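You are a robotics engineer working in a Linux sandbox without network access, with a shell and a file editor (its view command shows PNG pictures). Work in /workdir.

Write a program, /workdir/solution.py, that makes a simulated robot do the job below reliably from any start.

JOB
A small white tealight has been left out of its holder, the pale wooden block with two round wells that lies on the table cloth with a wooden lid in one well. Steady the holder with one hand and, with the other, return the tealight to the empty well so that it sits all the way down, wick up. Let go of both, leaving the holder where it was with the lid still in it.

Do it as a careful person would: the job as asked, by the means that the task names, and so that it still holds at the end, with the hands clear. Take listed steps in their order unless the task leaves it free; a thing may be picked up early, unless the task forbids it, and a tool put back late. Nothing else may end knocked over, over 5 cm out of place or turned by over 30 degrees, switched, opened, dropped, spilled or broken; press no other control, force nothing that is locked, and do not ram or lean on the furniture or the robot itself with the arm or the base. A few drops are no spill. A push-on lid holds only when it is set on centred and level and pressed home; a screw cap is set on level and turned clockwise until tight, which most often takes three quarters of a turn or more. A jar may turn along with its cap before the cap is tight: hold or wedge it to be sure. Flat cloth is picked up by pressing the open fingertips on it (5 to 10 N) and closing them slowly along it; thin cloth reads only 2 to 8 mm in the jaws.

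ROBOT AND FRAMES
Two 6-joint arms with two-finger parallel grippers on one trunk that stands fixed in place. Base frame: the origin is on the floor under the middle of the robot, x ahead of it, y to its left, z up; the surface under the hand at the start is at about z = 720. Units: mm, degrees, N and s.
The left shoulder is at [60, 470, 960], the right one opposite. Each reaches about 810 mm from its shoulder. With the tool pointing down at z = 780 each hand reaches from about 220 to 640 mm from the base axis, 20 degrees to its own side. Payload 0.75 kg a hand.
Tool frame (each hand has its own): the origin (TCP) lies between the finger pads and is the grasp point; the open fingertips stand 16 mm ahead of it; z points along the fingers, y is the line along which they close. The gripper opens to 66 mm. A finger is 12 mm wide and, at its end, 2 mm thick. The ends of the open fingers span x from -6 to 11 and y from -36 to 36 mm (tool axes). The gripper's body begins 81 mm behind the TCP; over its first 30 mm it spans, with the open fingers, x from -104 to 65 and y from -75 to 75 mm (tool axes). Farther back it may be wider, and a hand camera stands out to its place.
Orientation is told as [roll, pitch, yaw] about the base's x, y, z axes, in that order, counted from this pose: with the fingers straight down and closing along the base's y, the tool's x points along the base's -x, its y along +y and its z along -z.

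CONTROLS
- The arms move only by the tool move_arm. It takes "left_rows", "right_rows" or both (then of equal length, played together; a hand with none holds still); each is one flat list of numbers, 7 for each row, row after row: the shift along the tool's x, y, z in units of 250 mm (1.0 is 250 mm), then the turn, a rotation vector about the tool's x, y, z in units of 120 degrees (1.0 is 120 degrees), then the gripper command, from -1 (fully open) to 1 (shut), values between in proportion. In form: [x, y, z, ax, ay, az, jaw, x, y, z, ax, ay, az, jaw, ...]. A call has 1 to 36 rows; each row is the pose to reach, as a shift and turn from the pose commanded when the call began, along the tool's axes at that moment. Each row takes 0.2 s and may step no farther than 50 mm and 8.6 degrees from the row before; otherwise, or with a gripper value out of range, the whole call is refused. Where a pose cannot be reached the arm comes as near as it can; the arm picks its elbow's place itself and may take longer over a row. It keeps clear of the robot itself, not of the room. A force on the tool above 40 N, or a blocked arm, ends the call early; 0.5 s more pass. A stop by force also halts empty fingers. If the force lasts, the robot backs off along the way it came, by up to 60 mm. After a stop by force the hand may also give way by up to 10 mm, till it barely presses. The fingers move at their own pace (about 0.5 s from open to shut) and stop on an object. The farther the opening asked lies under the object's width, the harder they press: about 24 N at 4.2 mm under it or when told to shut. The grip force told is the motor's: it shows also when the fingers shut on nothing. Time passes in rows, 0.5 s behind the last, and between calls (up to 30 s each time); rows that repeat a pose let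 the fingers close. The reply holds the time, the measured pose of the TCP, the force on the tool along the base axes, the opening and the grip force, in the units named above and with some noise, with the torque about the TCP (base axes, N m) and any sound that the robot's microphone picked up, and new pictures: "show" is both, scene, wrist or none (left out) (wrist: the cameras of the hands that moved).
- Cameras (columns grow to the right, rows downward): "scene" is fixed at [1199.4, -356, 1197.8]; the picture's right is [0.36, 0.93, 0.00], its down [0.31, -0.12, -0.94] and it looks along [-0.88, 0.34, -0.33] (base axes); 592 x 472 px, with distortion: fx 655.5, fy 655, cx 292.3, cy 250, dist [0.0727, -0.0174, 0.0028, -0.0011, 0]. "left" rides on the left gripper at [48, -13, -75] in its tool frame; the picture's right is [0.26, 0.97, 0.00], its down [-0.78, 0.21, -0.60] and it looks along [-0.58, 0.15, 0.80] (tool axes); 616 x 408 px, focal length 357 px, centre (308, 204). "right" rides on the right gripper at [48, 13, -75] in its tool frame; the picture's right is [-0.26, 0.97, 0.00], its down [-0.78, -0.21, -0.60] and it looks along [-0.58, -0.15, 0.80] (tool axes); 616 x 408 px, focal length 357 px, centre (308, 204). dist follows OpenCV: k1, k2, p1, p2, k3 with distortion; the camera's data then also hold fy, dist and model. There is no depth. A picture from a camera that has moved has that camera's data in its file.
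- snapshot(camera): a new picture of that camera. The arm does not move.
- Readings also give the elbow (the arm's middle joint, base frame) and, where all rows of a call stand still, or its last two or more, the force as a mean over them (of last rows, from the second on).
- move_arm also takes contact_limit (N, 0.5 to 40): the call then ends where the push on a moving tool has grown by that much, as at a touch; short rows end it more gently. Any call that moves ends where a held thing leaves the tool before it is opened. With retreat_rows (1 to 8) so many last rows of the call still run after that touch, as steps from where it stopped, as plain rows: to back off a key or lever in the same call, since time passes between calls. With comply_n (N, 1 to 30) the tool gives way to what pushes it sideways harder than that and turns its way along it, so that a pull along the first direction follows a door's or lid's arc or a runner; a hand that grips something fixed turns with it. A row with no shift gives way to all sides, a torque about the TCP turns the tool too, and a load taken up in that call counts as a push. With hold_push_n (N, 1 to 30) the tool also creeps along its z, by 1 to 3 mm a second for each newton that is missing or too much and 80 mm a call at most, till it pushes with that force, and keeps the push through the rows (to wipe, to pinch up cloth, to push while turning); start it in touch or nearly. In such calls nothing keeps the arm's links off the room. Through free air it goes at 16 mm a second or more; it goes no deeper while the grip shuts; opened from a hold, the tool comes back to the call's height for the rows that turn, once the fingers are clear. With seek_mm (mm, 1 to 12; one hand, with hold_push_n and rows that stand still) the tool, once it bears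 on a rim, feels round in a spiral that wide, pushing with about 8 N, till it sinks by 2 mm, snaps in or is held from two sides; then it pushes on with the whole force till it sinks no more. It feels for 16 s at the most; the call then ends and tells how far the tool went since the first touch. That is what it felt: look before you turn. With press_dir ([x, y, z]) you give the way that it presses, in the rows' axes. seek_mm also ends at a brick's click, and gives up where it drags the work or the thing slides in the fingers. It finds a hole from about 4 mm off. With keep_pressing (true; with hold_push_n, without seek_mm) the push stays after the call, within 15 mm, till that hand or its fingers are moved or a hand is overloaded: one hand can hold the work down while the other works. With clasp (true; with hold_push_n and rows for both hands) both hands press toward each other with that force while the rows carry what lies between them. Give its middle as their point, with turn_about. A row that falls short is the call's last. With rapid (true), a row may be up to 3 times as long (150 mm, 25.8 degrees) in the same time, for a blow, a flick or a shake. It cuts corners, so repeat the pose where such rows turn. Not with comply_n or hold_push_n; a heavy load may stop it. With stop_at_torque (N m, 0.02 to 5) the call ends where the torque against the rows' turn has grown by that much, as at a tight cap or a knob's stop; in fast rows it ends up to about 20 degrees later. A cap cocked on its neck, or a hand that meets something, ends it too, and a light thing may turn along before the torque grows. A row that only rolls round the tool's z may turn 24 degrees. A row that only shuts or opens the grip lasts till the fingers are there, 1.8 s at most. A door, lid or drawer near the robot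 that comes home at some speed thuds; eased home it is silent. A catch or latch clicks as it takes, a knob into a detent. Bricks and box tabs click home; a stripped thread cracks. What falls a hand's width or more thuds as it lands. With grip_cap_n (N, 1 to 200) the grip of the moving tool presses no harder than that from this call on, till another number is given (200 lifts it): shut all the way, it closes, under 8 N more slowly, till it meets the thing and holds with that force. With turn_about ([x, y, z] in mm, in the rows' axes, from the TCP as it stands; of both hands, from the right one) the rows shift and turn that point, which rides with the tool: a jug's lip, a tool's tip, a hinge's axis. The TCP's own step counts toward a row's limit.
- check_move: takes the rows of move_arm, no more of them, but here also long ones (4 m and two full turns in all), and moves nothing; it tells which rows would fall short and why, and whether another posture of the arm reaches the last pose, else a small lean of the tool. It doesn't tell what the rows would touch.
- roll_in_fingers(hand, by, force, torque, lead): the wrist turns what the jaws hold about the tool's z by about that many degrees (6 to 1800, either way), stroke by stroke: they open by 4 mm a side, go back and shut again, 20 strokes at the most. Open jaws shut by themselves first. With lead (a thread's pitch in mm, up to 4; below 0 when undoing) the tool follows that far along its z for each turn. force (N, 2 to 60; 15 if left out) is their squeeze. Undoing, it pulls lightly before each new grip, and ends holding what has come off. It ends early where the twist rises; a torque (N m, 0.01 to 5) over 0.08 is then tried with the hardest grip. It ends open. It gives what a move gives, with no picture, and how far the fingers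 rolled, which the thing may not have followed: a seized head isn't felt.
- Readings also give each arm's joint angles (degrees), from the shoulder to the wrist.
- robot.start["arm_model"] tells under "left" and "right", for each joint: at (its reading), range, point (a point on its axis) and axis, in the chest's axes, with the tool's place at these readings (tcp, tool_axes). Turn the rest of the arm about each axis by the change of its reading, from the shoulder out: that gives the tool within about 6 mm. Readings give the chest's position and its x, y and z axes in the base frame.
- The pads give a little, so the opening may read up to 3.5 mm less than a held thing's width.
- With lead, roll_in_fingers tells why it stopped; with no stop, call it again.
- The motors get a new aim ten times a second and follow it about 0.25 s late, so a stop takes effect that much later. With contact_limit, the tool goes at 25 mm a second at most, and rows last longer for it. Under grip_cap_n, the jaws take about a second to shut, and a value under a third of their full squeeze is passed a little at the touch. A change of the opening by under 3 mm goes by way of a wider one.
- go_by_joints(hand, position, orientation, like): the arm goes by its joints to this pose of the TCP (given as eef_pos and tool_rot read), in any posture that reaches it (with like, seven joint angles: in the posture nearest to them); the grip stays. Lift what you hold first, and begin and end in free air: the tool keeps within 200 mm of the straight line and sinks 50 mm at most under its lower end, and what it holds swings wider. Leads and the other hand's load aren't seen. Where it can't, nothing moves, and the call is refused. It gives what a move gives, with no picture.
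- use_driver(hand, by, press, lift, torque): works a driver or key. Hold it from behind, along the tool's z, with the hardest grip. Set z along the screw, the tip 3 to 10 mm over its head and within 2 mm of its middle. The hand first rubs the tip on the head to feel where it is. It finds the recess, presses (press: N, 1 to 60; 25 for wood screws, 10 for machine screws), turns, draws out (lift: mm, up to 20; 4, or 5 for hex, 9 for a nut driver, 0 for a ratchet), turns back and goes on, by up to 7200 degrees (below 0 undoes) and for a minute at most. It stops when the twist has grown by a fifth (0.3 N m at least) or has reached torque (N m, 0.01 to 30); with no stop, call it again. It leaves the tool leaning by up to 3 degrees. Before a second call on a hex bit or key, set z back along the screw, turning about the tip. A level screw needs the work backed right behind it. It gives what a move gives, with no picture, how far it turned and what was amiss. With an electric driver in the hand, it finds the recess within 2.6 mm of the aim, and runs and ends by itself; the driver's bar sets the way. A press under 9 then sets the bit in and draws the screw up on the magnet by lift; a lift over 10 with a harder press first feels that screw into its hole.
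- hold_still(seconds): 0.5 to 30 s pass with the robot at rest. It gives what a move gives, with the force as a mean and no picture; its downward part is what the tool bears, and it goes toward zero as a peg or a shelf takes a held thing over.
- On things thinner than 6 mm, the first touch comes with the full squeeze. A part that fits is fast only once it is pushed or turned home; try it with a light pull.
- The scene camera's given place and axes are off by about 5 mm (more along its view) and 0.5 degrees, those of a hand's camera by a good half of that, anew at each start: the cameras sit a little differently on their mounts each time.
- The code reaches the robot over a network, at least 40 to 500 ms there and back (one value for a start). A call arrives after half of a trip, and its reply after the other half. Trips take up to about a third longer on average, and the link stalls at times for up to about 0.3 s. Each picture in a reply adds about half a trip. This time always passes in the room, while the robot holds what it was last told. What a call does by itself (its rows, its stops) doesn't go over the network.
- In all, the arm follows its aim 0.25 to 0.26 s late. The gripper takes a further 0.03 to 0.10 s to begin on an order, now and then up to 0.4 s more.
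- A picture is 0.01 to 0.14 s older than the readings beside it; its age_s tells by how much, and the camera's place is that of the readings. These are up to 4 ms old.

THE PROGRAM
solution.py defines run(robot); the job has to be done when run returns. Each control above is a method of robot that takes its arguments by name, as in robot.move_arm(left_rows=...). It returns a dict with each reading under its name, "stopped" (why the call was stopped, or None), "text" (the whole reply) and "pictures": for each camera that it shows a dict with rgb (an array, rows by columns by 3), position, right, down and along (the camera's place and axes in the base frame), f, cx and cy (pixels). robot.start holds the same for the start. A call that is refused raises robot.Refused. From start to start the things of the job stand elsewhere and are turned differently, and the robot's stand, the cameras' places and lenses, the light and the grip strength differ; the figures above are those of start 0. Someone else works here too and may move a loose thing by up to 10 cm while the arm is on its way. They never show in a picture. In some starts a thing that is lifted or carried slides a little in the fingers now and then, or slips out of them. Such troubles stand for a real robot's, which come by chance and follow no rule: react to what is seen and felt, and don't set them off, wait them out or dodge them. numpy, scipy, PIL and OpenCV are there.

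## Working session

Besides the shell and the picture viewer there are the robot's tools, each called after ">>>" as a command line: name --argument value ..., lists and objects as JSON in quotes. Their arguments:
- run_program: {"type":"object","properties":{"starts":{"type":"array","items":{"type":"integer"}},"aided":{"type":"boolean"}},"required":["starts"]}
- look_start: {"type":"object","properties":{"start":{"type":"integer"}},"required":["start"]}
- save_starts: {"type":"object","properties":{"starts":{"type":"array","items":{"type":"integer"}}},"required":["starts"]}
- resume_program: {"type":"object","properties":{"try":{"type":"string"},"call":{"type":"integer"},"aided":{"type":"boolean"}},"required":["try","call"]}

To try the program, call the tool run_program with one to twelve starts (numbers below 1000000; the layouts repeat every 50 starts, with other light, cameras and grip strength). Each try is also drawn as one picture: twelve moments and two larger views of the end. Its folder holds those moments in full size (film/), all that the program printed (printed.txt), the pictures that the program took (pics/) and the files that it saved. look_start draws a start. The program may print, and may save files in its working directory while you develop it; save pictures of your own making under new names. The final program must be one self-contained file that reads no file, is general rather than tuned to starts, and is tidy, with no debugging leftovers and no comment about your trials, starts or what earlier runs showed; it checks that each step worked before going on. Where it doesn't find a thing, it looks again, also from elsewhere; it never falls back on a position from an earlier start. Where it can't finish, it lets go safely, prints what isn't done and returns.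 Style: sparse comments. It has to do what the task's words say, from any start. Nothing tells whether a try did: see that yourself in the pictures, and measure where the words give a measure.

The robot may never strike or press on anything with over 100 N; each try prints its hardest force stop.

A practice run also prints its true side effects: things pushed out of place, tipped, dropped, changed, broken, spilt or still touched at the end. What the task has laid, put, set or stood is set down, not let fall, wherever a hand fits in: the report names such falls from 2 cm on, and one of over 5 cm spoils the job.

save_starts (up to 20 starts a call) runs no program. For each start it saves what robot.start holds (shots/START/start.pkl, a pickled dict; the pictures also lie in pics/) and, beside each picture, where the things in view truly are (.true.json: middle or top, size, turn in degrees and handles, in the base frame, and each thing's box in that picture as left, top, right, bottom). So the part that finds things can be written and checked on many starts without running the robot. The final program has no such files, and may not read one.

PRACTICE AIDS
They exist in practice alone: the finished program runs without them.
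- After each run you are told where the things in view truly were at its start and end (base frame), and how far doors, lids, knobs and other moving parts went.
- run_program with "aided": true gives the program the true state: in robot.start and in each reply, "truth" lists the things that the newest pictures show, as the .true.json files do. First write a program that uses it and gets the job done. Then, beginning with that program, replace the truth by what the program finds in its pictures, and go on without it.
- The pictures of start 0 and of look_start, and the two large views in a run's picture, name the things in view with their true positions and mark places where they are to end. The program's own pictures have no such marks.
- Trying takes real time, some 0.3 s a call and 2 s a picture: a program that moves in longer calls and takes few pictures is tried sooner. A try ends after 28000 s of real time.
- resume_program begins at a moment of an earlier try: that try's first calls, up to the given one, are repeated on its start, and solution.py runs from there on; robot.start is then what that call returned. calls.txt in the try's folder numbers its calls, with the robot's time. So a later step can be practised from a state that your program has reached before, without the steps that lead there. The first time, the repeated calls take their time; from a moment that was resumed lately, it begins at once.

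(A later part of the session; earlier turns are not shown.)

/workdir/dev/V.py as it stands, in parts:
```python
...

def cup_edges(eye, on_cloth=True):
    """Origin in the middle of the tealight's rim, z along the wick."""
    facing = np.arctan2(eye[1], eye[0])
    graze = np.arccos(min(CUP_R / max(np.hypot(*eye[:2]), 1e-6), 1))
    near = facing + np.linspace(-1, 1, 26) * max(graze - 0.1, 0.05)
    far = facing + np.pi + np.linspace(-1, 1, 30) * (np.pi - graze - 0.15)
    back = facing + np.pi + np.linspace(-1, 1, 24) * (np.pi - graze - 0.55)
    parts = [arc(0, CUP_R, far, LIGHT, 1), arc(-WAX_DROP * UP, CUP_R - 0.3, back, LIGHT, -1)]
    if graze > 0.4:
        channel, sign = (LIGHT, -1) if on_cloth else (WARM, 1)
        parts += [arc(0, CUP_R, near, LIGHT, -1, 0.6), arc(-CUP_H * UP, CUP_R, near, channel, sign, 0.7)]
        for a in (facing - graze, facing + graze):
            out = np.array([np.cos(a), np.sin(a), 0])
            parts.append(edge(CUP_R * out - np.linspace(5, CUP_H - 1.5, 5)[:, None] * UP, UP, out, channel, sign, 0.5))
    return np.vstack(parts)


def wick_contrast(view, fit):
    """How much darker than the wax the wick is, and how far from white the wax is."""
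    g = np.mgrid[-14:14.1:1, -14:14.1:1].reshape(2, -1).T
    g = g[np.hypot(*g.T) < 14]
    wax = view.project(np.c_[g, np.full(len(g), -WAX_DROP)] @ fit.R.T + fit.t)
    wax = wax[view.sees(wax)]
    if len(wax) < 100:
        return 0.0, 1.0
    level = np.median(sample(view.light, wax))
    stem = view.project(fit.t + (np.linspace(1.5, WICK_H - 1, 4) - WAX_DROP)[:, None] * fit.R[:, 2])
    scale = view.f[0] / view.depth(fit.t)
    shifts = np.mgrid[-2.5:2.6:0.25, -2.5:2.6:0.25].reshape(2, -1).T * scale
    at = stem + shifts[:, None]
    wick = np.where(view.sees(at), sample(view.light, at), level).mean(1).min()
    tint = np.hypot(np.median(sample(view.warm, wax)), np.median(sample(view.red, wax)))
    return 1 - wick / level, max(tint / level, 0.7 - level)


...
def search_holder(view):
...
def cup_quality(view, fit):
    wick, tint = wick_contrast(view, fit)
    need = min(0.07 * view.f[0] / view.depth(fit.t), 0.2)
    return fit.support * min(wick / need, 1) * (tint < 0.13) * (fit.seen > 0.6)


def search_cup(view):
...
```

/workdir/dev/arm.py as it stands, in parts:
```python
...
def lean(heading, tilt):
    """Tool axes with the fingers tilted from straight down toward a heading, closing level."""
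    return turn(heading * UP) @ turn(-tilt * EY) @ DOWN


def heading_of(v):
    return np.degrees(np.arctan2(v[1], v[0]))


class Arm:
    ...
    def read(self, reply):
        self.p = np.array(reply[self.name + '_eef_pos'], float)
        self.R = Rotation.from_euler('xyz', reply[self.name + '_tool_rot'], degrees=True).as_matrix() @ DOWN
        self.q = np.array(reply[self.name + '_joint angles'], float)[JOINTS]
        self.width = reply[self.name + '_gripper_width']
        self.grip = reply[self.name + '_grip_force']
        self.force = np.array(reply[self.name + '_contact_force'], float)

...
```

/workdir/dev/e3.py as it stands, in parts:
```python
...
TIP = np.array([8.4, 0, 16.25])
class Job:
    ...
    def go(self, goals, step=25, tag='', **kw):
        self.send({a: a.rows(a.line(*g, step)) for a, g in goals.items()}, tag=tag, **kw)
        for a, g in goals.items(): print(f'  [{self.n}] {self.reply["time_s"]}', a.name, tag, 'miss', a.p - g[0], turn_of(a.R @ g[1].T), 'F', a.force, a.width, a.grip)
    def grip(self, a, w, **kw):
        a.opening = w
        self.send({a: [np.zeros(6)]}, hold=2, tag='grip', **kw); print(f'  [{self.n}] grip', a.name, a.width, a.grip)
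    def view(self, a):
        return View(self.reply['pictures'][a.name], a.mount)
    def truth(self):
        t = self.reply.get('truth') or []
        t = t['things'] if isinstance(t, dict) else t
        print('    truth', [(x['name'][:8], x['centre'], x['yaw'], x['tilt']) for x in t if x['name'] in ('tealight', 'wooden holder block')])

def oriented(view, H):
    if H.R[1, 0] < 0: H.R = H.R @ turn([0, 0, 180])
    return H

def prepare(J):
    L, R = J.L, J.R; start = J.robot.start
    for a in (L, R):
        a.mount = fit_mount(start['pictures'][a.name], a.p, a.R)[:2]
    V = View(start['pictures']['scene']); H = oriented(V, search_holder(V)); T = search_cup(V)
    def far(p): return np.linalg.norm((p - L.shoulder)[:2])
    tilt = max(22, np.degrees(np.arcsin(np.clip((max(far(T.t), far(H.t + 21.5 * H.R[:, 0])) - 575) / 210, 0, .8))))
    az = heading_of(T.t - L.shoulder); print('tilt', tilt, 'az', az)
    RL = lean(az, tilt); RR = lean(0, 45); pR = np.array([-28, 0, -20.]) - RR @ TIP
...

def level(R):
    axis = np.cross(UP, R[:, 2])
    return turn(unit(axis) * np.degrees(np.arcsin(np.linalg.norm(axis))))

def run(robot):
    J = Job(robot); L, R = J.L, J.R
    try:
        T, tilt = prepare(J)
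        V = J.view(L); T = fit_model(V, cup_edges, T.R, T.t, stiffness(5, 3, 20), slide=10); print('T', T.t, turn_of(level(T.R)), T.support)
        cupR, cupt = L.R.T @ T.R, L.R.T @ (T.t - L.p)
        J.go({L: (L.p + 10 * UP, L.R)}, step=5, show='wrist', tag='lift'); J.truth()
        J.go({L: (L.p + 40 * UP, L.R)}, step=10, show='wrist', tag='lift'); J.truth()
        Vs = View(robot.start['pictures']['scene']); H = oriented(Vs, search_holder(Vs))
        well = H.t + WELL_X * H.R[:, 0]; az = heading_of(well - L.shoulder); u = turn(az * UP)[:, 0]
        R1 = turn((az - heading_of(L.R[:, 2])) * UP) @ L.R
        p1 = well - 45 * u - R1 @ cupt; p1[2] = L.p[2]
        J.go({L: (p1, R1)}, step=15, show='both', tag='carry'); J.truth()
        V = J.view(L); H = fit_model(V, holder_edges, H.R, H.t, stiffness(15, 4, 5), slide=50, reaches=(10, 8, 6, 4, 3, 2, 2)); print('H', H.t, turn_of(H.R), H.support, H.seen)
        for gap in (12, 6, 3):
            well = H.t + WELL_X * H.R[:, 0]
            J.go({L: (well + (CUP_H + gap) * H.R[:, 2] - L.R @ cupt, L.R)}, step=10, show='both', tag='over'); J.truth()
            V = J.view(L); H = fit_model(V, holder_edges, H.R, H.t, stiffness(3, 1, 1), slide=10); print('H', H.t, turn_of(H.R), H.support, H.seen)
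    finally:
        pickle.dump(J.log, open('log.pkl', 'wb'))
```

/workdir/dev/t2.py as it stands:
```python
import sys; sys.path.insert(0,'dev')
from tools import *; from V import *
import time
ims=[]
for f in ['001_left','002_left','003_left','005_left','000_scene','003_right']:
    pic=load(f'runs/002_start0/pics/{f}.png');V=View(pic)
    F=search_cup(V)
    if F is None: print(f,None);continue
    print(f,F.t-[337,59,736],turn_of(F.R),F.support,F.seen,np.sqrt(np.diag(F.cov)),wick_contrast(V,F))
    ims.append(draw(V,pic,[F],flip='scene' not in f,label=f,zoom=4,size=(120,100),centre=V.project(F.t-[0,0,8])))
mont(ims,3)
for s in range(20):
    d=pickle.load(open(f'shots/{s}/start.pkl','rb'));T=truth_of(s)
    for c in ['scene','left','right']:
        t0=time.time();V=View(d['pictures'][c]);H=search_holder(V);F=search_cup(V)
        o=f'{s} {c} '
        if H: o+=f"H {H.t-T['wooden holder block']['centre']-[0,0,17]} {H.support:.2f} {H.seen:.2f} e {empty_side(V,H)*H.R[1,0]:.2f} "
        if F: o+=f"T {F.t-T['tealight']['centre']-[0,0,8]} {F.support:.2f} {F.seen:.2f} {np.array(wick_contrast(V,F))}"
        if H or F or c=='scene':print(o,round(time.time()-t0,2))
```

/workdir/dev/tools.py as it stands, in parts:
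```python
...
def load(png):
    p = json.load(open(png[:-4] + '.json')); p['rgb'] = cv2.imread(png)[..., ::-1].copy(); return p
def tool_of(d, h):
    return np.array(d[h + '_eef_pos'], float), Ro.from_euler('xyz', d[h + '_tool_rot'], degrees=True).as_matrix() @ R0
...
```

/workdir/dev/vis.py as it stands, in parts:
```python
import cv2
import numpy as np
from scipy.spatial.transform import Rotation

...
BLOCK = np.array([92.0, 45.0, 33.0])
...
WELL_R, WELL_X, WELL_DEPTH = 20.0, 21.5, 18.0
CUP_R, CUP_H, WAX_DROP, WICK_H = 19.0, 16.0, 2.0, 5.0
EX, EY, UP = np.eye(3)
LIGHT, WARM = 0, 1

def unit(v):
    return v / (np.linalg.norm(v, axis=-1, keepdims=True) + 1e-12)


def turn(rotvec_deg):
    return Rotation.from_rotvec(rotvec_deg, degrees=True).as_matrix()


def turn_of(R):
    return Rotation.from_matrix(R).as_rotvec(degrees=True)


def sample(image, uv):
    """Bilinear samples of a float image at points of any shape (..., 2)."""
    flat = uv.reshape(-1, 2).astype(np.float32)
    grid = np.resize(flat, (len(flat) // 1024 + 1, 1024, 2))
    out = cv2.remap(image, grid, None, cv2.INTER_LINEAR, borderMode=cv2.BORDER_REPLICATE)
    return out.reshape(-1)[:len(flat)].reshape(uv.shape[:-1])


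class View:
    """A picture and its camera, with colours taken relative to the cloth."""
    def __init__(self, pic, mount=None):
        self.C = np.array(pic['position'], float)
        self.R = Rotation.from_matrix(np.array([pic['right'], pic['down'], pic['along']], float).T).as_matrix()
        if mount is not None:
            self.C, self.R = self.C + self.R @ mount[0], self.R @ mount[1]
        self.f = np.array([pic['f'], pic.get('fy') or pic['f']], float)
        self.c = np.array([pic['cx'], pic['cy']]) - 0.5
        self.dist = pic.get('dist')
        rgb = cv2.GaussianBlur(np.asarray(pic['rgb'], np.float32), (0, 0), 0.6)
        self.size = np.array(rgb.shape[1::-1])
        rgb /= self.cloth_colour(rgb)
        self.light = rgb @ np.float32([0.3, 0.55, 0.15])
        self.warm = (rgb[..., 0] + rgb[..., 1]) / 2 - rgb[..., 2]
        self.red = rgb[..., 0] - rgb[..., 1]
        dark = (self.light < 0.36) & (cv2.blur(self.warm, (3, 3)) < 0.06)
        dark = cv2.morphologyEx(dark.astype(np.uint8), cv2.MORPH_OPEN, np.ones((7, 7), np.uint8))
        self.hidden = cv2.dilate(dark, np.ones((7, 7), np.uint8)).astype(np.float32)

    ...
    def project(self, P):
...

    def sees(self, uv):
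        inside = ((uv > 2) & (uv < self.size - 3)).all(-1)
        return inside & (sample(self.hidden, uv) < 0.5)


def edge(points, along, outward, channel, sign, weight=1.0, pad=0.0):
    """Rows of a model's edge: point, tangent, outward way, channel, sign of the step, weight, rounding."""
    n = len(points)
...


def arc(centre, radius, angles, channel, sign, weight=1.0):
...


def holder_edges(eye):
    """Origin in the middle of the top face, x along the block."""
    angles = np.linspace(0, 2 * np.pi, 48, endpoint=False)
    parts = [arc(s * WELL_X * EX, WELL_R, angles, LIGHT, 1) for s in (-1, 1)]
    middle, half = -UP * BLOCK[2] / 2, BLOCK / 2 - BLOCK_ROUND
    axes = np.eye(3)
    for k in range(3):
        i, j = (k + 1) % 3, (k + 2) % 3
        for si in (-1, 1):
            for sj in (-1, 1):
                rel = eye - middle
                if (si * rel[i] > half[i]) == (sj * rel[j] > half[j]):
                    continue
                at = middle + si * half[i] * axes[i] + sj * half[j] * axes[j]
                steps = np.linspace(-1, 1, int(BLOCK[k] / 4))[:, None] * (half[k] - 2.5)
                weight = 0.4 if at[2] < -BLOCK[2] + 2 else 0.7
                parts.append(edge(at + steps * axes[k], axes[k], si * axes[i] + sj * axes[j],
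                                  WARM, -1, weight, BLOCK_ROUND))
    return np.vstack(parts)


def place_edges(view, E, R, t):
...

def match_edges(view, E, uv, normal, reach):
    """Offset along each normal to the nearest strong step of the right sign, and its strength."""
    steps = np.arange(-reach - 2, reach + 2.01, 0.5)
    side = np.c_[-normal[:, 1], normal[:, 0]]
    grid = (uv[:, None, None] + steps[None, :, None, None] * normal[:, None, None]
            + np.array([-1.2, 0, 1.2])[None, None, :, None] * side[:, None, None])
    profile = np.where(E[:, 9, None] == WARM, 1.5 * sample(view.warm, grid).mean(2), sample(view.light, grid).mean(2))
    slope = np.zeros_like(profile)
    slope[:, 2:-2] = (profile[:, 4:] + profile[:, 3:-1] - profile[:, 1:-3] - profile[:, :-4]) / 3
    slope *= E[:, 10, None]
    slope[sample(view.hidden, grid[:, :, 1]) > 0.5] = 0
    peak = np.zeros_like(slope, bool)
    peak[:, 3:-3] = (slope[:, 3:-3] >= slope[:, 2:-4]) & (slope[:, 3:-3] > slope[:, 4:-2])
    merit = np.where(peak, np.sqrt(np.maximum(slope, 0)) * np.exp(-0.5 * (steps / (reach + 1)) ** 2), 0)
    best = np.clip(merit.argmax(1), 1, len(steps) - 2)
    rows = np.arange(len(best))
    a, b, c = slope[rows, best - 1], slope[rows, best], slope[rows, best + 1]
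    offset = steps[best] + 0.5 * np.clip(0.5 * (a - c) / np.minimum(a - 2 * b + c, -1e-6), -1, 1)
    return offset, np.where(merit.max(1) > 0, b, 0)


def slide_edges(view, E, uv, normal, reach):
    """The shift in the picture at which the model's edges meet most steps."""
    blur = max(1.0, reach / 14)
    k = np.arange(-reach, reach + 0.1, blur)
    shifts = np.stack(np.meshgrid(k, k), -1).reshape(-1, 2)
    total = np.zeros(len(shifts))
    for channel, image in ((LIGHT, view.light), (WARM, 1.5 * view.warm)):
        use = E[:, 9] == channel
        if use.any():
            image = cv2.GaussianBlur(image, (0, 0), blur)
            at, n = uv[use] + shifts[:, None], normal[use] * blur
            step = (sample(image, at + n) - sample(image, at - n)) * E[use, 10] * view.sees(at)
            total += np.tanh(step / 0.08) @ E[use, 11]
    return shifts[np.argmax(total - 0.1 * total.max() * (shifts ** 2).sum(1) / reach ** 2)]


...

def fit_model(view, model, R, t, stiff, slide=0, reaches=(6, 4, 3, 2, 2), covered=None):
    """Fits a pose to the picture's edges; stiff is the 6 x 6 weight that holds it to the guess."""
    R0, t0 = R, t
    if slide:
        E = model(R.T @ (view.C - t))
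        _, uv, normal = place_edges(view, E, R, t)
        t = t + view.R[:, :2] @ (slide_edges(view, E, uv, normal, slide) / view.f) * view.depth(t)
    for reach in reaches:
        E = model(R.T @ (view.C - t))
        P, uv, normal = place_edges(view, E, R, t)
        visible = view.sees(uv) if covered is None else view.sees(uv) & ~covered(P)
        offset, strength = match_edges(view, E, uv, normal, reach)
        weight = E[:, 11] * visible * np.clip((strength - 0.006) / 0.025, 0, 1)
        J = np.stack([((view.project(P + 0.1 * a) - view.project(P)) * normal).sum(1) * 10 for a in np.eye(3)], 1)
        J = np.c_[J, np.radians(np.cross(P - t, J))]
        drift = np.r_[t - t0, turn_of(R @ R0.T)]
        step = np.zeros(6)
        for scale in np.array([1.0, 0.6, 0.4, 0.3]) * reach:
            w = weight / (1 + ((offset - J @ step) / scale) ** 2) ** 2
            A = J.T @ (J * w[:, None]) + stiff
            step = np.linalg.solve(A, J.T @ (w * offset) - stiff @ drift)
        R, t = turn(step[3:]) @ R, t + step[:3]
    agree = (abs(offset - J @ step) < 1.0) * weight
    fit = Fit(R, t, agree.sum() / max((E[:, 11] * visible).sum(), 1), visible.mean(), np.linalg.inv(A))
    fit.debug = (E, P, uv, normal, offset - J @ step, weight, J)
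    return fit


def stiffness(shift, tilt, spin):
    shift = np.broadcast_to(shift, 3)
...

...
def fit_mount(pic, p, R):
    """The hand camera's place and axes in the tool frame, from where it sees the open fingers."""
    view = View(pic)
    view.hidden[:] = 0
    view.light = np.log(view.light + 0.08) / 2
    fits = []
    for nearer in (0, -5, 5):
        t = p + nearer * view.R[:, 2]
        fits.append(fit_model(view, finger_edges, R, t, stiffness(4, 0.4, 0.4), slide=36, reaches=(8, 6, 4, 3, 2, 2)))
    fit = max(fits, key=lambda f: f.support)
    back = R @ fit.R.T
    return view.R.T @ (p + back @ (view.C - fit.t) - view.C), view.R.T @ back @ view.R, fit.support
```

View /tmp/b.png

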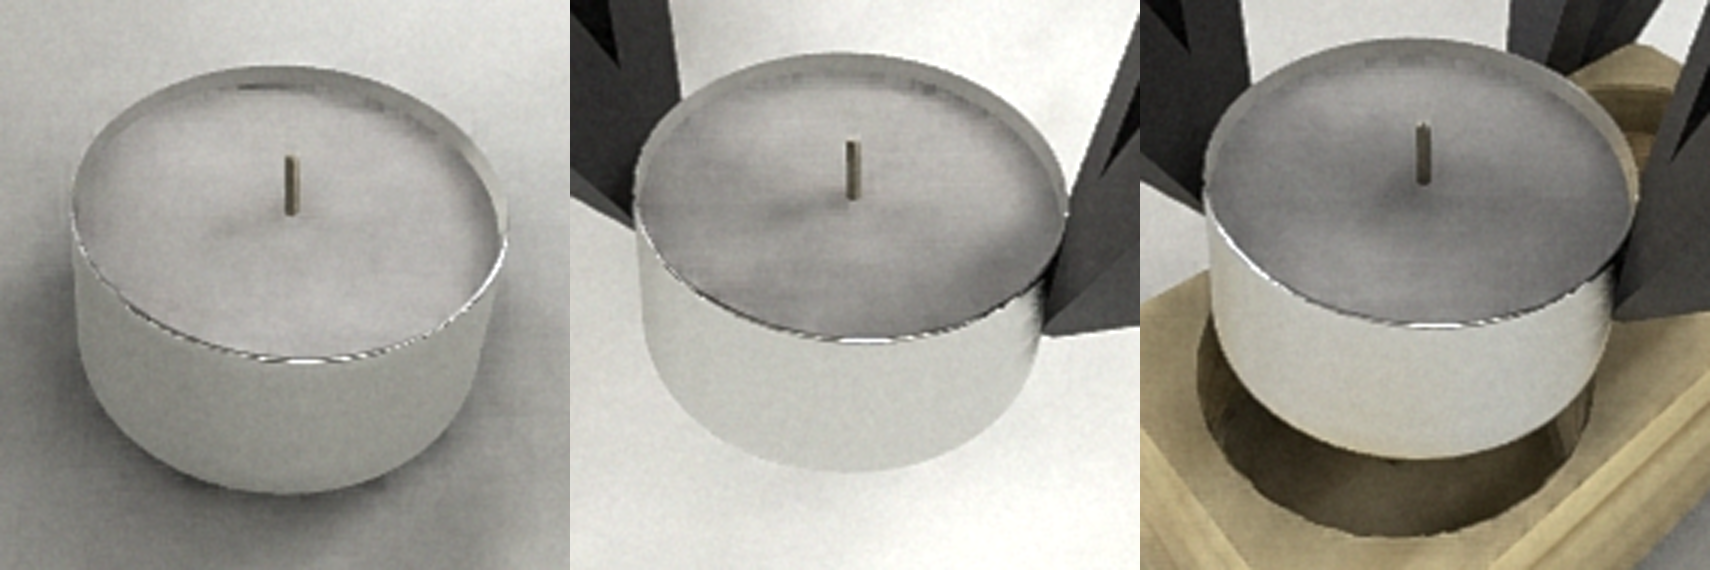

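```bash
cd /workdir; python3 - <<'E'
s=open('dev/vis.py').read()
s=s.replace("LIGHT, WARM = 0, 1","LIGHT, WARM, BLUE = 0, 1, 2")
s=s.replace("""        dark = (self.light < 0.36) & (cv2.blur(self.warm, (3, 3)) < 0.06)
""","""        self.channels = [self.light, 1.5 * self.warm, np.ascontiguousarray(rgb[..., 2])]
        dark = (self.light < 0.36) & (cv2.blur(self.warm, (3, 3)) < 0.18 * self.light + 0.01)
""")
s=s.replace("cv2.dilate(dark, np.ones((7, 7), np.uint8))","cv2.dilate(dark, np.ones((5, 5), np.uint8))")
s=s.replace("""    profile = np.where(E[:, 9, None] == WARM, 1.5 * sample(view.warm, grid).mean(2), sample(view.light, grid).mean(2))
""","""    profile = np.choose(E[:, 9, None].astype(int), [sample(image, grid).mean(2) for image in view.channels])
""")
s=s.replace("""    slope *= E[:, 10, None]
""","""    slope = np.where(E[:, 10, None] == 0, gaussian_filter1d(abs(slope), 2.0, axis=1), slope * E[:, 10, None])
""")
s=s.replace("from scipy.spatial","from scipy.ndimage import gaussian_filter1d\nfrom scipy.spatial")
s=s.replace("for channel, image in ((LIGHT, view.light), (WARM, 1.5 * view.warm)):","for channel, image in enumerate(view.channels):")
s=s.replace("""            step = (sample(image, at + n) - sample(image, at - n)) * E[use, 10] * view.sees(at)
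""","""            step = (sample(image, at + n) - sample(image, at - n)) * view.sees(at)
            step = np.where(E[use, 10] == 0, abs(step) / 2, step * E[use, 10])
""")
s=s.replace("view.light = np.log(view.light + 0.08) / 2","view.channels[LIGHT] = np.log(view.light + 0.08) / 2")
s=s.replace("int(BLOCK[k] / 4)","round(BLOCK[k] / 4)")
s=s.replace("slide_edges(view, E, uv, normal, slide)","slide_edges(view, E[free], uv[free], normal[free], slide)")
s=s.replace("""        _, uv, normal = place_edges(view, E, R, t)
        t = t +""","""        P, uv, normal = place_edges(view, E, R, t)
        free = np.ones(len(P), bool)
        t = t +""")
s=s.replace("""        visible = view.sees(uv) if covered is None else view.sees(uv) & ~covered(P)
""","""        visible = view.sees(uv)
""").replace(", covered=None):","):").replace("        free = np.ones(len(P), bool)\n","").replace("E[free], uv[free], normal[free]","E, uv, normal")
s=s.replace("""    def sees(self, uv):""","""    def without(self, outline):
        \"\"\"The same view with the convex hull of some points masked out.\"\"\"
        other = copy.copy(self)
        other.hidden = self.hidden.copy()
        hull = cv2.convexHull(np.round(np.clip(self.project(outline), -2000, 2000)).astype(np.int32))
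        cv2.fillConvexPoly(other.hidden, hull, 1)
        cv2.polylines(other.hidden, [hull], True, 1, 5)
        return other

    def sees(self, uv):""").replace("import cv2\n","import copy\n\nimport cv2\n")
open('dev/vis.py','w').write(s)
s=open('dev/vis2.py').read()
a=s.index("def cup_edges");b=s.index("def wick_contrast")
s=s[:a]+'''def cup_edges(eye):
    """Origin in the middle of the tealight's rim, z along the wick."""
    facing = np.arctan2(eye[1], eye[0])
    graze = np.arccos(min(CUP_R / max(np.hypot(*eye[:2]), 1e-6), 1))
    close = np.linalg.norm(eye) < CLOSE
    near = facing + np.linspace(-1, 1, 26) * max(graze - 0.1, 0.05)
    far = facing + np.pi + np.linspace(-1, 1, 30) * (np.pi - graze - 0.15)
    parts = [arc(0, CUP_R, far, LIGHT, 0 if close else 1)]
    if not close:
        back = facing + np.pi + np.linspace(-1, 1, 24) * (np.pi - graze - 0.55)
        parts.append(arc(-WAX_DROP * UP, CUP_R - 0.3, back, LIGHT, -1))
    if graze > 0.4:
        parts.append(arc(0, RIM_R, near, LIGHT, 0) if close else arc(0, CUP_R, near, LIGHT, -1, 0.6))
        parts.append(arc(-CUP_H * UP, FOOT_R, near, BLUE, 0 if close else -1, 0.7))
        for a in (facing - graze, facing + graze):
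            out = np.array([np.cos(a), np.sin(a), 0])
            wall = SIDE_R * out - np.linspace(5, CUP_H - 1.5, 5)[:, None] * UP
            parts.append(edge(wall, UP, out, BLUE, 0 if close else -1, 0.5))
    return np.vstack(parts)


def cup_outline(fit):
    ring = arc(0, CUP_R, np.linspace(0, 2 * np.pi, 32), LIGHT, 0)[:, :3]
    return np.vstack([ring, ring - CUP_H * UP]) @ fit.R.T + fit.t


'''+s[b:]
s="\nCLOSE, RIM_R, FOOT_R, SIDE_R = 135.0, 19.0, 19.0, 19.0\n"+s
open('dev/vis2.py','w').write(s)
s=open('dev/e3.py').read()
a=s.index("def prepare");
s=s[:a]+'''def level(R):
    axis = np.cross(UP, R[:, 2])
    return turn(unit(axis) * np.degrees(np.arcsin(np.linalg.norm(axis))))

def prepare(J):
    L, R = J.L, J.R; start = J.robot.start
    for a in (L, R):
        a.mount = fit_mount(start['pictures'][a.name], a.p, a.R)[:2]
    V = View(start['pictures']['scene']); H = oriented(V, search_holder(V)); T = search_cup(V)
    def far(p): return np.linalg.norm((p - L.shoulder)[:2])
    well = H.t + WELL_X * H.R[:, 0]
    tilt = max(31, np.degrees(np.arcsin(np.clip((max(far(T.t), far(well)) - 575) / 210, 0, .8))))
    az = heading_of(well - L.shoulder); print('tilt', tilt, 'az', az)
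    RR = lean(0, 54); pR = np.array([-27, 0, -20.]) - RR @ TIP
    u = turn(az * UP)[:, 0]
    J.go({L: (well - 45 * u + 80 * UP, lean(az, tilt)), R: (H.t + H.R @ (pR + [-45, 0, 75]), H.R @ RR)}, show='wrist', tag='near')
    V = J.view(L); HL = oriented(V, search_holder(V)); print('HL', HL.t, turn_of(HL.R), HL.support)
    V = J.view(R); H = oriented(V, search_holder(V)); print('H', H.t, turn_of(H.R), H.support)
    for off in ([-25, 0, 38], [-10, 0, 14], [0, 0, 0]):
        J.go({R: (H.t + H.R @ (pR + off), H.R @ RR)}, step=10, show='wrist', tag='holder')
        V = J.view(R); H = fit_model(V, holder_edges, H.R, H.t, stiffness(5, 1, 1), slide=20); print('H', H.t, turn_of(H.R), H.support, H.seen, 'off', H.R.T @ (R.p - H.t) - pR)
    J.grip(R, 0, grip_cap_n=15, show='both'); J.truth()
    well = HL.t + WELL_X * HL.R[:, 0]
    J.go({L: (well - 15 * u + 42 * UP, level(HL.R) @ lean(az, tilt))}, show='wrist', tag='scout')
    V = J.view(L); HL = fit_model(V, holder_edges, HL.R, HL.t, stiffness(5, 2, 2), slide=30); print('HL', HL.t, turn_of(HL.R), HL.support, HL.seen)
    az = heading_of(T.t - L.shoulder); u = turn(az * UP)[:, 0]
    J.go({L: (T.t - 40 * u + 75 * UP, lean(az, tilt))}, show='wrist', tag='near')
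    V = J.view(L); T = search_cup(V)
    if T is None:
        T = search_cup(View(J.robot.snapshot(camera='scene')['pictures']['scene']))
        J.go({L: (T.t - 40 * u + 75 * UP, lean(az, tilt))}, show='wrist', tag='near'); V = J.view(L); T = search_cup(V)
    offs = [[-20, 0, 45], [-8, 0, 22], [0, 0, 4], [0, 0, 0]]
    while offs:
        off = offs.pop(0)
        az = heading_of(T.t - L.shoulder); F = level(T.R) @ turn(az * UP); RL = lean(0, tilt); pL = np.array([-3, 0, -8.5]) - RL @ TIP
        J.go({L: (T.t + F @ (pL + off), F @ RL)}, step=10, show='wrist', tag='cup')
        V = J.view(L); T1 = fit_model(V, cup_edges, T.R, T.t, stiffness(5, 1, 20), slide=20)
        if cup_quality(V, T1) < .5 or np.linalg.norm(T1.t - T.t) > 8:
            print('lost'); J.go({L: (L.p + 40 * UP, L.R)}); T = search_cup(View(J.robot.snapshot(camera='scene')['pictures']['scene']))
            az = heading_of(T.t - L.shoulder); u = turn(az * UP)[:, 0]
            J.go({L: (T.t - 40 * u + 75 * UP, lean(az, tilt))}, show='wrist', tag='near'); V = J.view(L); T1 = search_cup(V)
            offs = [[-20, 0, 45], [-8, 0, 22], [0, 0, 4], [0, 0, 0]]
        T = T1
        print('T', T.t, turn_of(level(T.R)), T.support, T.seen, 'off', F.T @ (L.p - T.t) - pL)
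    J.grip(L, 0, grip_cap_n=15, show='wrist'); J.truth()
    return T, HL

class Held:
    def __init__(s, J, T):
        s.J = J; s.R, s.t = J.L.R.T @ T.R, J.L.R.T @ (T.t - J.L.p)
    def see(s, H=None):
        L = s.J.L; V = s.J.view(L)
        T = fit_model(V, cup_edges, L.R @ s.R, L.p + L.R @ s.t, stiffness(3, 3, 20), slide=8)
        s.R, s.t = L.R.T @ T.R, L.R.T @ (T.t - L.p); o = f'    cup {s.t} {s.R[:, 2] * 57.3} {T.support:.2f}'
        if H is not None:
            H = fit_model(V.without(cup_outline(T)), holder_edges, H.R, H.t, stiffness(3, .5, .5), slide=10)
            F = level(H.R) @ turn(heading_of(L.R[:, 2]) * UP)
            o += f' H {H.t} {turn_of(H.R)} {H.support:.2f} {H.seen:.2f} foot {F.T @ (T.t - CUP_H * T.R[:, 2] - H.t - WELL_X * H.R[:, 0])} axis {(F.T @ T.R[:, 2] * 57.3)[:2]}'
        print(o)
        return T, H

def over(J, C, H, off, pitch=0):
    L = J.L; well = H.t + WELL_X * H.R[:, 0]; az = heading_of(well - L.shoulder)
    F = level(H.R) @ turn(az * UP); A = F @ turn(pitch * EY)
    y = unit(EY - C.R[:, 2] * C.R[1, 2]); B = np.c_[np.cross(y, C.R[:, 2]), y, C.R[:, 2]]
    R1 = A @ B.T
    return well + F @ off - R1 @ (C.t - CUP_H * C.R[:, 2]), R1

def run(robot):
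    J = Job(robot); L, R = J.L, J.R
    try:
        T, H = prepare(J)
        C = Held(J, T); C.see()
        J.go({L: (L.p + 44 * UP, L.R)}, step=10, show='wrist', tag='lift'); J.truth(); C.see()
        for gap in (11, 5, 2, 2, -2, -6):
            J.go({L: over(J, C, H, np.array([0, 0, gap]))}, step=15 if gap > 10 else 2, show='wrist', tag='over'); J.truth()
            T, H = C.see(H)
        J.grip(L, 50, show='both'); J.truth()
        J.go({L: (L.p + 30 * UP, L.R)}, step=10, show='both', tag='after'); J.truth()
    finally:
        pickle.dump(J.log, open('log.pkl', 'wb'))
'''
open('dev/e3.py','w').write(s)
E
cat dev/vis.py dev/vis2.py > dev/V.py; cat dev/V.py dev/arm.py dev/e3.py > solution.py; python3 dev/t2.py | grep scene | cut -c1-150 | head -8
```

```text
000_scene [-10.12  -8.16  -0.49] [ 0.05 -0.08 -0.02] 0.6298675805516543 1.0 [ 5.38  2.6   2.84  0.67  0.66 20.  ] (np.float32(0.084163606), np.float32
0 scene H [-10.88  -6.7   -3.16] 1.00 1.00 e 0.33 T [-10.12  -8.16  -0.49] 0.63 1.00 [0.08 0.01] 0.22
1 scene H [22.73  1.18  2.25] 1.00 1.00 e 0.35 T [24.94  5.38  0.86] 0.89 1.00 [0.28 0.02] 0.28
2 scene H [-0.15  3.94 -4.34] 1.00 1.00 e 0.35 T [-1.1  -0.72 -1.24] 0.94 1.00 [0.22 0.01] 0.24
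3 scene H [-7.83  1.14 -5.43] 1.00 1.00 e 0.42 T [-2.94  0.51 -1.3 ] 0.90 1.00 [0.13 0.01] 0.22
4 scene H [-8.78  5.44 -7.64] 1.00 1.00 e 0.33 T [ 0.12  6.52 -3.42] 0.89 1.00 [0.26 0.01] 0.23
5 scene H [ 2.7   0.36 -8.18] 0.93 1.00 e 0.38 T [ 9.03  3.02 -1.18] 0.88 1.00 [0.16 0.01] 0.29
6 scene H [ 2.48  2.89 -1.45] 1.00 1.00 e 0.28 T [ 3.47  3.62 -0.33] 0.75 1.00 [0.13 0.01] 0.24
```

>>> run_program --starts '[4,7,15]' --aided true

```text
start 4: the program ran to its end; ended at 44 s after 21 calls; force stops 0; side effects: block is still touched; picture: runs/007_start4/film.png
truly, at the start (base frame, mm): wooden holder block middle [420.0, -50.0, 736.0], turned -90.0 degrees; tealight middle [435.0, 163.0, 728.0], turned -22.0 degrees; block top [420.0, -29.0, 735.0], turned -90.0 degrees; round wooden lid middle [420.0, -72.0, 740.0], turned -90.0 degrees; felt waxing block middle [600.0, 180.0, 735.0], turned -98.0 degrees
truly, at the end (base frame, mm): wooden holder block middle [424.0, -48.0, 736.0], turned -89.0 degrees; tealight middle [423.0, -27.0, 743.0], turned -37.0 degrees; block top [423.0, -26.0, 735.0], turned -89.0 degrees; round wooden lid middle [424.0, -69.0, 740.0], turned -89.0 degrees; sanding block middle [670.0, -100.0, 735.0], turned -15.0 degrees; beeswax block middle [650.0, -230.0, 732.0], turned -78.0 degrees
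  0.78 10.7 ] [-28.24  -0.19 -49.86] 0.96
  [14] 32.3 left over miss [ 1.22  2.59 -0.96] [ 0.08 -0.19 -0.05] F [-11.6  16.2   3.9] 36.9 12.5
    truth [('wooden h', [423.0, -48.0, 736.0], -89.0, 0), ('tealight', [424.0, -26.0, 770.0], -37.0, 0)]
    cup [ 2.06  0.81 10.65] [-28.32  -0.48 -49.81] 0.91 H [425.12 -45.35 748.21] [ 0.06 -1.4  89.86] 0.81 0.34 foot [-0.61  1.22 10.04] axis [ 0.24 -0.65]
  [15] 34.0 left over miss [ 0.14 -1.1   0.37] [-0.09 -0.09  0.07] F [ 2.7 -4.4  3.6] 36.9 12.7
    truth [('wooden h', [424.0, -48.0, 736.0], -89.0, 0), ('tealight', [423.0, -28.0, 765.0], -37.0, 1)]
    cup [ 2.25  0.74 10.51] [-28.28  -0.47 -49.83] 0.92 H [424.96 -45.3  748.43] [ 0.03 -1.42 89.84] 0.76 0.34 foot [ 0.92 -0.52  5.2 ] axis [-0.14  0.01]
  [16] 35.5 left over miss [-0.13 -0.05  0.18] [-0.14  0.13 -0.02] F [-2.2  1.4  4.1] 36.9 12.5
    truth [('wooden h', [424.0, -48.0, 736.0], -89.0, 0), ('tealight', [423.0, -27.0, 762.0], -37.0, 1)]
    cup [ 2.62  0.97 10.56] [-28.37  -0.24 -49.79] 0.96 H [425.14 -45.28 748.33] [ 0.1  -1.34 89.82] 0.87 0.31 foot [-0.45 -0.21  2.05] axis [0.01 0.33]
  [17] 36.7 left over miss [0.39 0.92 0.26] [ 0.64 -0.2  -0.04] F [-10.6  16.7   4.5] 36.9 12.2
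    truth [('wooden h', [424.0, -48.0, 736.0], -89.0, 0), ('tealight', [424.0, -26.0, 763.0], -37.0, 0)]
    cup [ 1.98  0.75 10.46] [-28.3   -0.28 -49.82] 0.97 H [425.18 -45.52 748.48] [ 0.03 -1.47 89.76] 0.93 0.32 foot [-0.34  1.01  2.46] axis [ 0.34 -0.49]
  [18] 38.4 left over miss [ 0.32 -0.33  0.59] [-0.21  0.24 -0.18] F [ 2.  -3.6  4.8] 36.9 11.9
    truth [('wooden h', [424.0, -48.0, 736.0], -89.0, 0), ('tealight', [424.0, -27.0, 759.0], -37.0, 1)]
    cup [ 2.16  0.63 10.59] [-28.3   -0.16 -49.82] 0.85 H [425.17 -45.35 748.37] [-0.02 -1.31 89.62] 0.88 0.23 foot [ 0.49 -0.37 -1.45] axis [0.04 0.31]
  [19] 40.1 left over miss [-0.93 -0.6  -0.45] [-0.02  0.26  0.06] F [0.1 0.  6.6] 36.9 13.0
    truth [('wooden h', [424.0, -48.0, 736.0], -89.0, 0), ('tealight', [423.0, -27.0, 754.0], -37.0, 1)]
    cup [ 2.21  0.96 10.4 ] [-28.29  -0.07 -49.83] 0.66 H [425.42 -45.17 748.36] [ 0.14 -1.3  89.65] 0.76 0.29 foot [-0.29 -1.19 -6.32] axis [-0.    0.29]
  [20] grip left 49.6 0.1
    truth [('wooden h', [424.0, -48.0, 736.0], -89.0, 0), ('tealight', [423.0, -27.0, 743.0], -37.0, 0)]
  [21] 43.8 left after miss [-0.7  1.6 -5.4] [0.48 0.02 0.15] F [ 0.2  1.4 -8.7] 49.9 0.0
    truth [('wooden h', [424.0, -48.0, 736.0], -89.0, 0), ('tealight', [423.0, -27.0, 743.0], -37.0, 0)]

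start 7: the program ran to its end; ended at 52 s after 21 calls; force stops 0; side effects: block is still touched; picture: runs/007_start7/film.png
truly, at the start (base frame, mm): wooden holder block middle [420.0, -100.0, 736.0], turned -90.0 degrees; tealight middle [453.0, 96.0, 728.0], turned -22.0 degrees; block top [420.0, -79.0, 735.0], turned -90.0 degrees; round wooden lid middle [420.0, -122.0, 740.0], turned -90.0 degrees; felt waxing block middle [600.0, 130.0, 735.0], turned -98.0 degrees
truly, at the end (base frame, mm): wooden holder block middle [422.0, -98.0, 736.0], turned -89.0 degrees; tealight middle [423.0, -76.0, 743.0], turned -33.0 degrees; block top [422.0, -77.0, 735.0], turned -89.0 degrees; round wooden lid middle [423.0, -120.0, 740.0], turned -90.0 degrees; sanding block middle [670.0, -150.0, 735.0], turned -15.0 degrees; beeswax block middle [650.0, -280.0, 732.0], turned -78.0 degrees; foil wrapping sheet middle [410.0, -500.0, 721.0], its own corners [[338.0, -405.0, 721.0], [324.0, -584.0, 720.0], [484.0, -595.0, 720.0], [495.0, -417.0, 721.0]], 100% lying open
 [-29.44  -0.8  -49.15] 0.96
  [14] 37.3 left over miss [-0.25  0.88 -2.11] [ 0.73 -0.43 -0.09] F [-13.3  21.    2.9] 36.7 12.4
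    truth [('wooden h', [422.0, -99.0, 736.0], -89.0, 0), ('tealight', [423.0, -77.0, 768.0], -33.0, 0)]
    cup [ 5.3   0.03 10.04] [-28.95  -0.22 -49.45] 0.95 H [424.36 -99.03 754.14] [ 0.78  2.55 92.08] 0.81 0.34 foot [-0.93  0.9   8.48] axis [-0.13 -0.45]
  [15] 39.1 left over miss [-0.68 -0.93 -0.25] [ 0.04  0.34 -0.15] F [-15.1  20.5   3.3] 36.7 12.6
    truth [('wooden h', [422.0, -98.0, 736.0], -89.0, 0), ('tealight', [421.0, -79.0, 764.0], -33.0, 1)]
    cup [ 5.63 -0.18  9.8 ] [-28.9   -0.03 -49.48] 0.96 H [423.96 -97.71 754.69] [ 0.93  2.28 92.04] 0.85 0.36 foot [ 1.36 -1.71  4.1 ] axis [-0.07  0.65]
  [16] 41.0 left over miss [-0.12  0.8  -1.86] [-0.04  0.04  0.18] F [ 15.6 -22.2  -6.5] 36.7 12.5
    truth [('wooden h', [422.0, -98.0, 736.0], -89.0, 0), ('tealight', [422.0, -76.0, 760.0], -33.0, 1)]
    cup [ 5.33 -0.12 10.33] [-28.77   0.04 -49.55] 0.93 H [424.59 -98.55 754.5 ] [ 1.06  2.1  91.97] 0.91 0.26 foot [-1.22  0.25 -0.05] axis [-0.33  0.23]
  [17] 42.8 left over miss [ 0.46 -0.25  1.85] [ 0.05 -0.07 -0.02] F [-13.8  21.7   3.6] 36.7 12.4
    truth [('wooden h', [422.0, -98.0, 736.0], -89.0, 0), ('tealight', [423.0, -78.0, 764.0], -33.0, 1)]
    cup [ 5.33 -0.35  9.7 ] [-28.84  -0.09 -49.51] 0.98 H [423.89 -97.7  755.22] [ 1.    2.17 92.2 ] 0.86 0.36 foot [1.23 0.31 3.72] axis [ 0.17 -0.25]
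  [18] 44.9 left over miss [-0.18 -0.05  0.1 ] [-0.12 -0.09 -0.06] F [ 2.3 -5.3  4.8] 36.7 12.4
    truth [('wooden h', [422.0, -98.0, 736.0], -89.0, 0), ('tealight', [422.0, -77.0, 758.0], -33.0, 1)]
    cup [ 5.02 -0.39 10.46] [-28.67   0.   -49.61] 0.68 H [424.48 -97.82 754.78] [ 1.08  2.18 91.99] 0.76 0.27 foot [ 0.31 -0.73 -2.  ] axis [-0.43  0.02]
  [19] 46.9 left over miss [0.57 0.01 2.12] [-0.14 -0.03  0.21] F [-8.9 14.9  4.9] 36.7 12.2
    truth [('wooden h', [422.0, -98.0, 736.0], -89.0, 0), ('tealight', [423.0, -76.0, 757.0], -33.0, 1)]
    cup [ 5.18 -0.3  10.49] [-28.54   0.01 -49.69] 0.67 H [424.51 -98.68 754.59] [ 1.09  2.15 91.94] 0.82 0.27 foot [-0.52  0.86 -3.77] axis [-0.31  0.07]
  [20] grip left 49.8 0.0
    truth [('wooden h', [422.0, -98.0, 736.0], -89.0, 0), ('tealight', [423.0, -76.0, 743.0], -33.0, 0)]
  [21] 51.7 left after miss [ 0.   0.4 -7.3] [ 0.44  0.42 -0.25] F [-1.7  2.1 -8.8] 49.8 0.2
    truth [('wooden h', [422.0, -98.0, 736.0], -89.0, 0), ('tealight', [423.0, -76.0, 743.0], -33.0, 0)]

start 15: the program ran to its end; ended at 52 s after 21 calls; force stops 0; side effects: block is still touched; picture: runs/007_start15/film.png
truly, at the start (base frame, mm): wooden holder block middle [470.0, -50.0, 736.0], turned -90.0 degrees; tealight middle [494.0, 85.0, 728.0], turned -35.0 degrees; block top [470.0, -29.0, 735.0], turned -90.0 degrees; round wooden lid middle [470.0, -72.0, 740.0], turned -90.0 degrees; felt waxing block middle [650.0, 180.0, 735.0], turned -98.0 degrees
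truly, at the end (base frame, mm): wooden holder block middle [473.0, -50.0, 736.0], turned -90.0 degrees; tealight middle [473.0, -28.0, 754.0], turned -43.0 degrees; block top [473.0, -28.0, 735.0], turned -90.0 degrees; round wooden lid middle [473.0, -71.0, 740.0], turned -90.0 degrees; sanding block middle [720.0, -100.0, 735.0], turned -15.0 degrees; beeswax block middle [700.0, -230.0, 732.0], turned -78.0 degrees; felt waxing block middle [650.0, 180.0, 735.0], turned -98.0 degrees
  0.06 10.12] [-29.12  -0.45 -49.35] 0.83
  [14] 36.3 left over miss [ 0.85 -1.6  -0.06] [ 0.1  -0.26  0.26] F [-13.8  16.3   3.5] 36.7 15.7
    truth [('wooden h', [472.0, -49.0, 736.0], -89.0, 0), ('tealight', [473.0, -29.0, 770.0], -44.0, 1)]
    cup [-3.18 -0.07 10.11] [-29.08  -1.38 -49.35] 0.89 H [476.78 -45.31 755.69] [-0.01  4.57 95.24] 0.87 0.37 foot [3.06 0.4  9.57] axis [ 0.01 -1.39]
  [15] 38.4 left over miss [-1.14 -0.62 -0.6 ] [ 0.23 -0.25 -0.13] F [ 3.1 -4.6  4.2] 36.7 15.7
    truth [('wooden h', [472.0, -49.0, 736.0], -89.0, 0), ('tealight', [469.0, -28.0, 765.0], -44.0, 1)]
    cup [-3.08  0.01  9.79] [-29.1   -0.73 -49.36] 0.88 H [477.99 -45.   755.21] [ 0.16  4.49 95.23] 0.86 0.32 foot [-0.71 -2.49  4.88] axis [-0.17  0.33]
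  [16] 40.3 left over miss [0.85 0.8  3.1 ] [-0.25  0.25 -0.13] F [-11.   11.4   3.5] 36.7 15.8
    truth [('wooden h', [472.0, -49.0, 736.0], -89.0, 0), ('tealight', [473.0, -26.0, 765.0], -44.0, 1)]
    cup [-3.12  0.02  9.71] [-29.07  -0.47 -49.37] 0.94 H [478.23 -45.93 754.88] [ 0.06  4.73 95.21] 0.82 0.31 foot [-1.04  0.95  5.72] axis [-0.    0.43]
  [17] 42.4 left over miss [0.5  0.77 1.32] [-0.07  0.04 -0.19] F [-9.1 11.8  5. ] 36.7 15.4
    truth [('wooden h', [472.0, -49.0, 736.0], -89.0, 0), ('tealight', [473.0, -27.0, 763.0], -44.0, 1)]
    cup [-3.71  0.08  9.61] [-29.04  -0.56 -49.39] 0.95 H [478.37 -45.59 755.34] [ 0.06  4.74 95.2 ] 0.87 0.32 foot [0.3  0.57 3.29] axis [-0.04 -0.04]
  [18] 44.5 left over miss [ 1.21 -0.64  2.73] [-0.08 -0.59  0.39] F [-4.1  4.3  8.4] 36.7 15.6
    truth [('wooden h', [472.0, -49.0, 736.0], -90.0, 0), ('tealight', [473.0, -28.0, 761.0], -44.0, 0)]
    cup [-3.26  0.12  9.62] [-29.13  -0.46 -49.34] 0.93 H [478.24 -45.02 755.07] [ 0.25  4.66 95.14] 0.89 0.33 foot [1.54 0.41 0.76] axis [-0.52 -0.3 ]
  [19] 46.8 left over miss [ 3.29 -2.24  6.67] [-0.59 -0.01 -0.  ] F [-16.9  17.9  12.4] 36.7 16.2
    truth [('wooden h', [473.0, -50.0, 736.0], -90.0, 0), ('tealight', [475.0, -30.0, 761.0], -44.0, 0)]
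    cup [-3.08  0.01  9.76] [-29.1   -0.34 -49.36] 0.89 H [479.59 -46.49 755.02] [ 0.42  4.73 94.97] 0.85 0.33 foot [1.92 0.42 0.59] axis [-0.69  0.31]
  [20] grip left 50.6 0.0
    truth [('wooden h', [473.0, -50.0, 736.0], -90.0, 0), ('tealight', [473.0, -28.0, 754.0], -43.0, 18)]
  [21] 51.0 left after miss [ -3.6   3.5 -10.9] [1.03 0.95 0.  ] F [-0.7  1.7 -8.8] 50.7 0.0
    truth [('wooden h', [473.0, -50.0, 736.0], -90.0, 0), ('tealight', [473.0, -28.0, 754.0], -43.0, 18)]
```

```bash
cd /workdir; cat > dev/cal.py <<'E'
import sys; sys.path.insert(0,'dev')
from tools import *; import V as M; from V import *
logs=[pickle.load(open(f,'rb')) for f in sorted(sum([glob.glob(f'runs/{r}_start*/log.pkl') for r in sys.argv[1:]],[]))]
def getp(n): return M.BLOCK[int(n[-1])] if n.startswith('BLOCK_D') else getattr(M,n)
def setp(n,v):
    if n.startswith('BLOCK_D'): M.BLOCK[int(n[-1])]=v
    else: setattr(M,n,v)
HV=[];TV=[]
for log in logs:
    last={}
    for tag,n,r,m in log:
        for h,pic in r['pictures'].items():
            if h=='scene':continue
            V=View(pic,m[h])
            if (h=='right' and tag in('near','holder')) or (h=='left' and (tag=='scout' or n==1)):
                F=search_holder(V) if h not in last else fit_model(V,holder_edges,last[h].R,last[h].t,stiffness(5,2,2),slide=30)
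                if F is not None and F.support>.8: HV.append([V,F,h+tag]);last[h]=F
            elif h=='left' and tag in ('cup','lift','over') or (h=='left' and tag=='near'):
                p,R=tool_of(r,'left')
                if tag in('lift','over'): F=fit_model(V,cup_edges,R@cR,p+R@ct,stiffness(3,3,20),slide=8)
                else: F=search_cup(V) if tag=='near' else fit_model(V,cup_edges,last['T'].R,last['T'].t,stiffness(5,2,20),slide=30)
                if F is not None and F.support>.75:
                    last['T']=F;cR,ct=R.T@F.R,R.T@(F.t-p)
                    TV.append([V,F,tag])
def calib(S,model,names,sel=lambda x:True):
    S=[s for s in S if sel(s)];print(len(S),'views')
    for it in range(4):
        A=np.eye(len(names))*1;b=np.zeros(len(names));rs=[]
        for s in S:
            V,F,_=s;F=s[1]=fit_model(V,model,F.R,F.t,stiffness(20,10,20),reaches=(3,2,2))
            E,P,uv,nrm,r,w,J=F.debug;eye=F.R.T@(V.C-F.t);u0=place_edges(V,model(eye),F.R,F.t)[1]
            if len(u0)!=len(uv):continue
            D=[]
            try:
                for n in names:
                    v=getp(n);setp(n,v+.01);u1=place_edges(V,model(eye),F.R,F.t)[1];setp(n,v);D.append(((u1-u0)*nrm).sum(1)/.01)
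            except ValueError: continue
            D=np.array(D).T;w=w/(1+(r/.7)**2)**2;Hh=np.linalg.inv(J.T@(J*w[:,None])+stiffness(20,10,20))
            D=D-J@Hh@(J.T@(D*w[:,None]));A+=D.T@(D*w[:,None]);b+=D.T@(w*r);rs.append(np.sqrt((w*r*r).sum()/w.sum()))
        d=np.linalg.solve(A,b)
        for n,x in zip(names,d):setp(n,getp(n)+x)
    print({n:round(float(getp(n)),2) for n in names},np.mean(rs))
calib(HV,M.holder_edges,['WELL_R','WELL_X','BLOCK_D1','BLOCK_D2','BLOCK_ROUND'])
calib(HV,M.holder_edges,['WELL_R','WELL_X','BLOCK_D1','BLOCK_D2','BLOCK_ROUND'],lambda s:'left' in s[2])
calib(HV,M.holder_edges,['WELL_R','WELL_X','BLOCK_D1','BLOCK_D2','BLOCK_ROUND'],lambda s:'right' in s[2])
calib(TV,M.cup_edges,['CUP_H','RIM_R','FOOT_R','SIDE_R'],lambda s:s[2] in('over','lift'))
calib(TV,M.cup_edges,['CUP_H','RIM_R','FOOT_R','SIDE_R'],lambda s:s[2]=='cup' and np.linalg.norm(s[0].C-s[1].t)<135)
calib(TV,M.cup_edges,['CUP_H','WAX_DROP','FOOT_R'],lambda s:np.linalg.norm(s[0].C-s[1].t)>135)
E
python3 dev/cal.py 007
```

```text
15 views
{'WELL_R': 20.03, 'WELL_X': 21.89, 'BLOCK_D1': 44.98, 'BLOCK_D2': 33.81, 'BLOCK_ROUND': 0.95} 0.24959897278578402
6 views
{'WELL_R': 20.15, 'WELL_X': 21.97, 'BLOCK_D1': 44.31, 'BLOCK_D2': 34.66, 'BLOCK_ROUND': 0.38} 0.23680364493243103
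9 views
{'WELL_R': 19.99, 'WELL_X': 22.01, 'BLOCK_D1': 44.75, 'BLOCK_D2': 34.74, 'BLOCK_ROUND': 0.82} 0.2385122904616009
18 views
{'CUP_H': 15.56, 'RIM_R': 18.62, 'FOOT_R': 18.82, 'SIDE_R': 18.88} 0.24715820086626705
9 views
{'CUP_H': 16.41, 'RIM_R': 19.13, 'FOOT_R': 19.07, 'SIDE_R': 19.21} 0.2357889114025587
6 views
{'CUP_H': 16.32, 'WAX_DROP': 1.95, 'FOOT_R': 19.03} 0.1796652148491175
```

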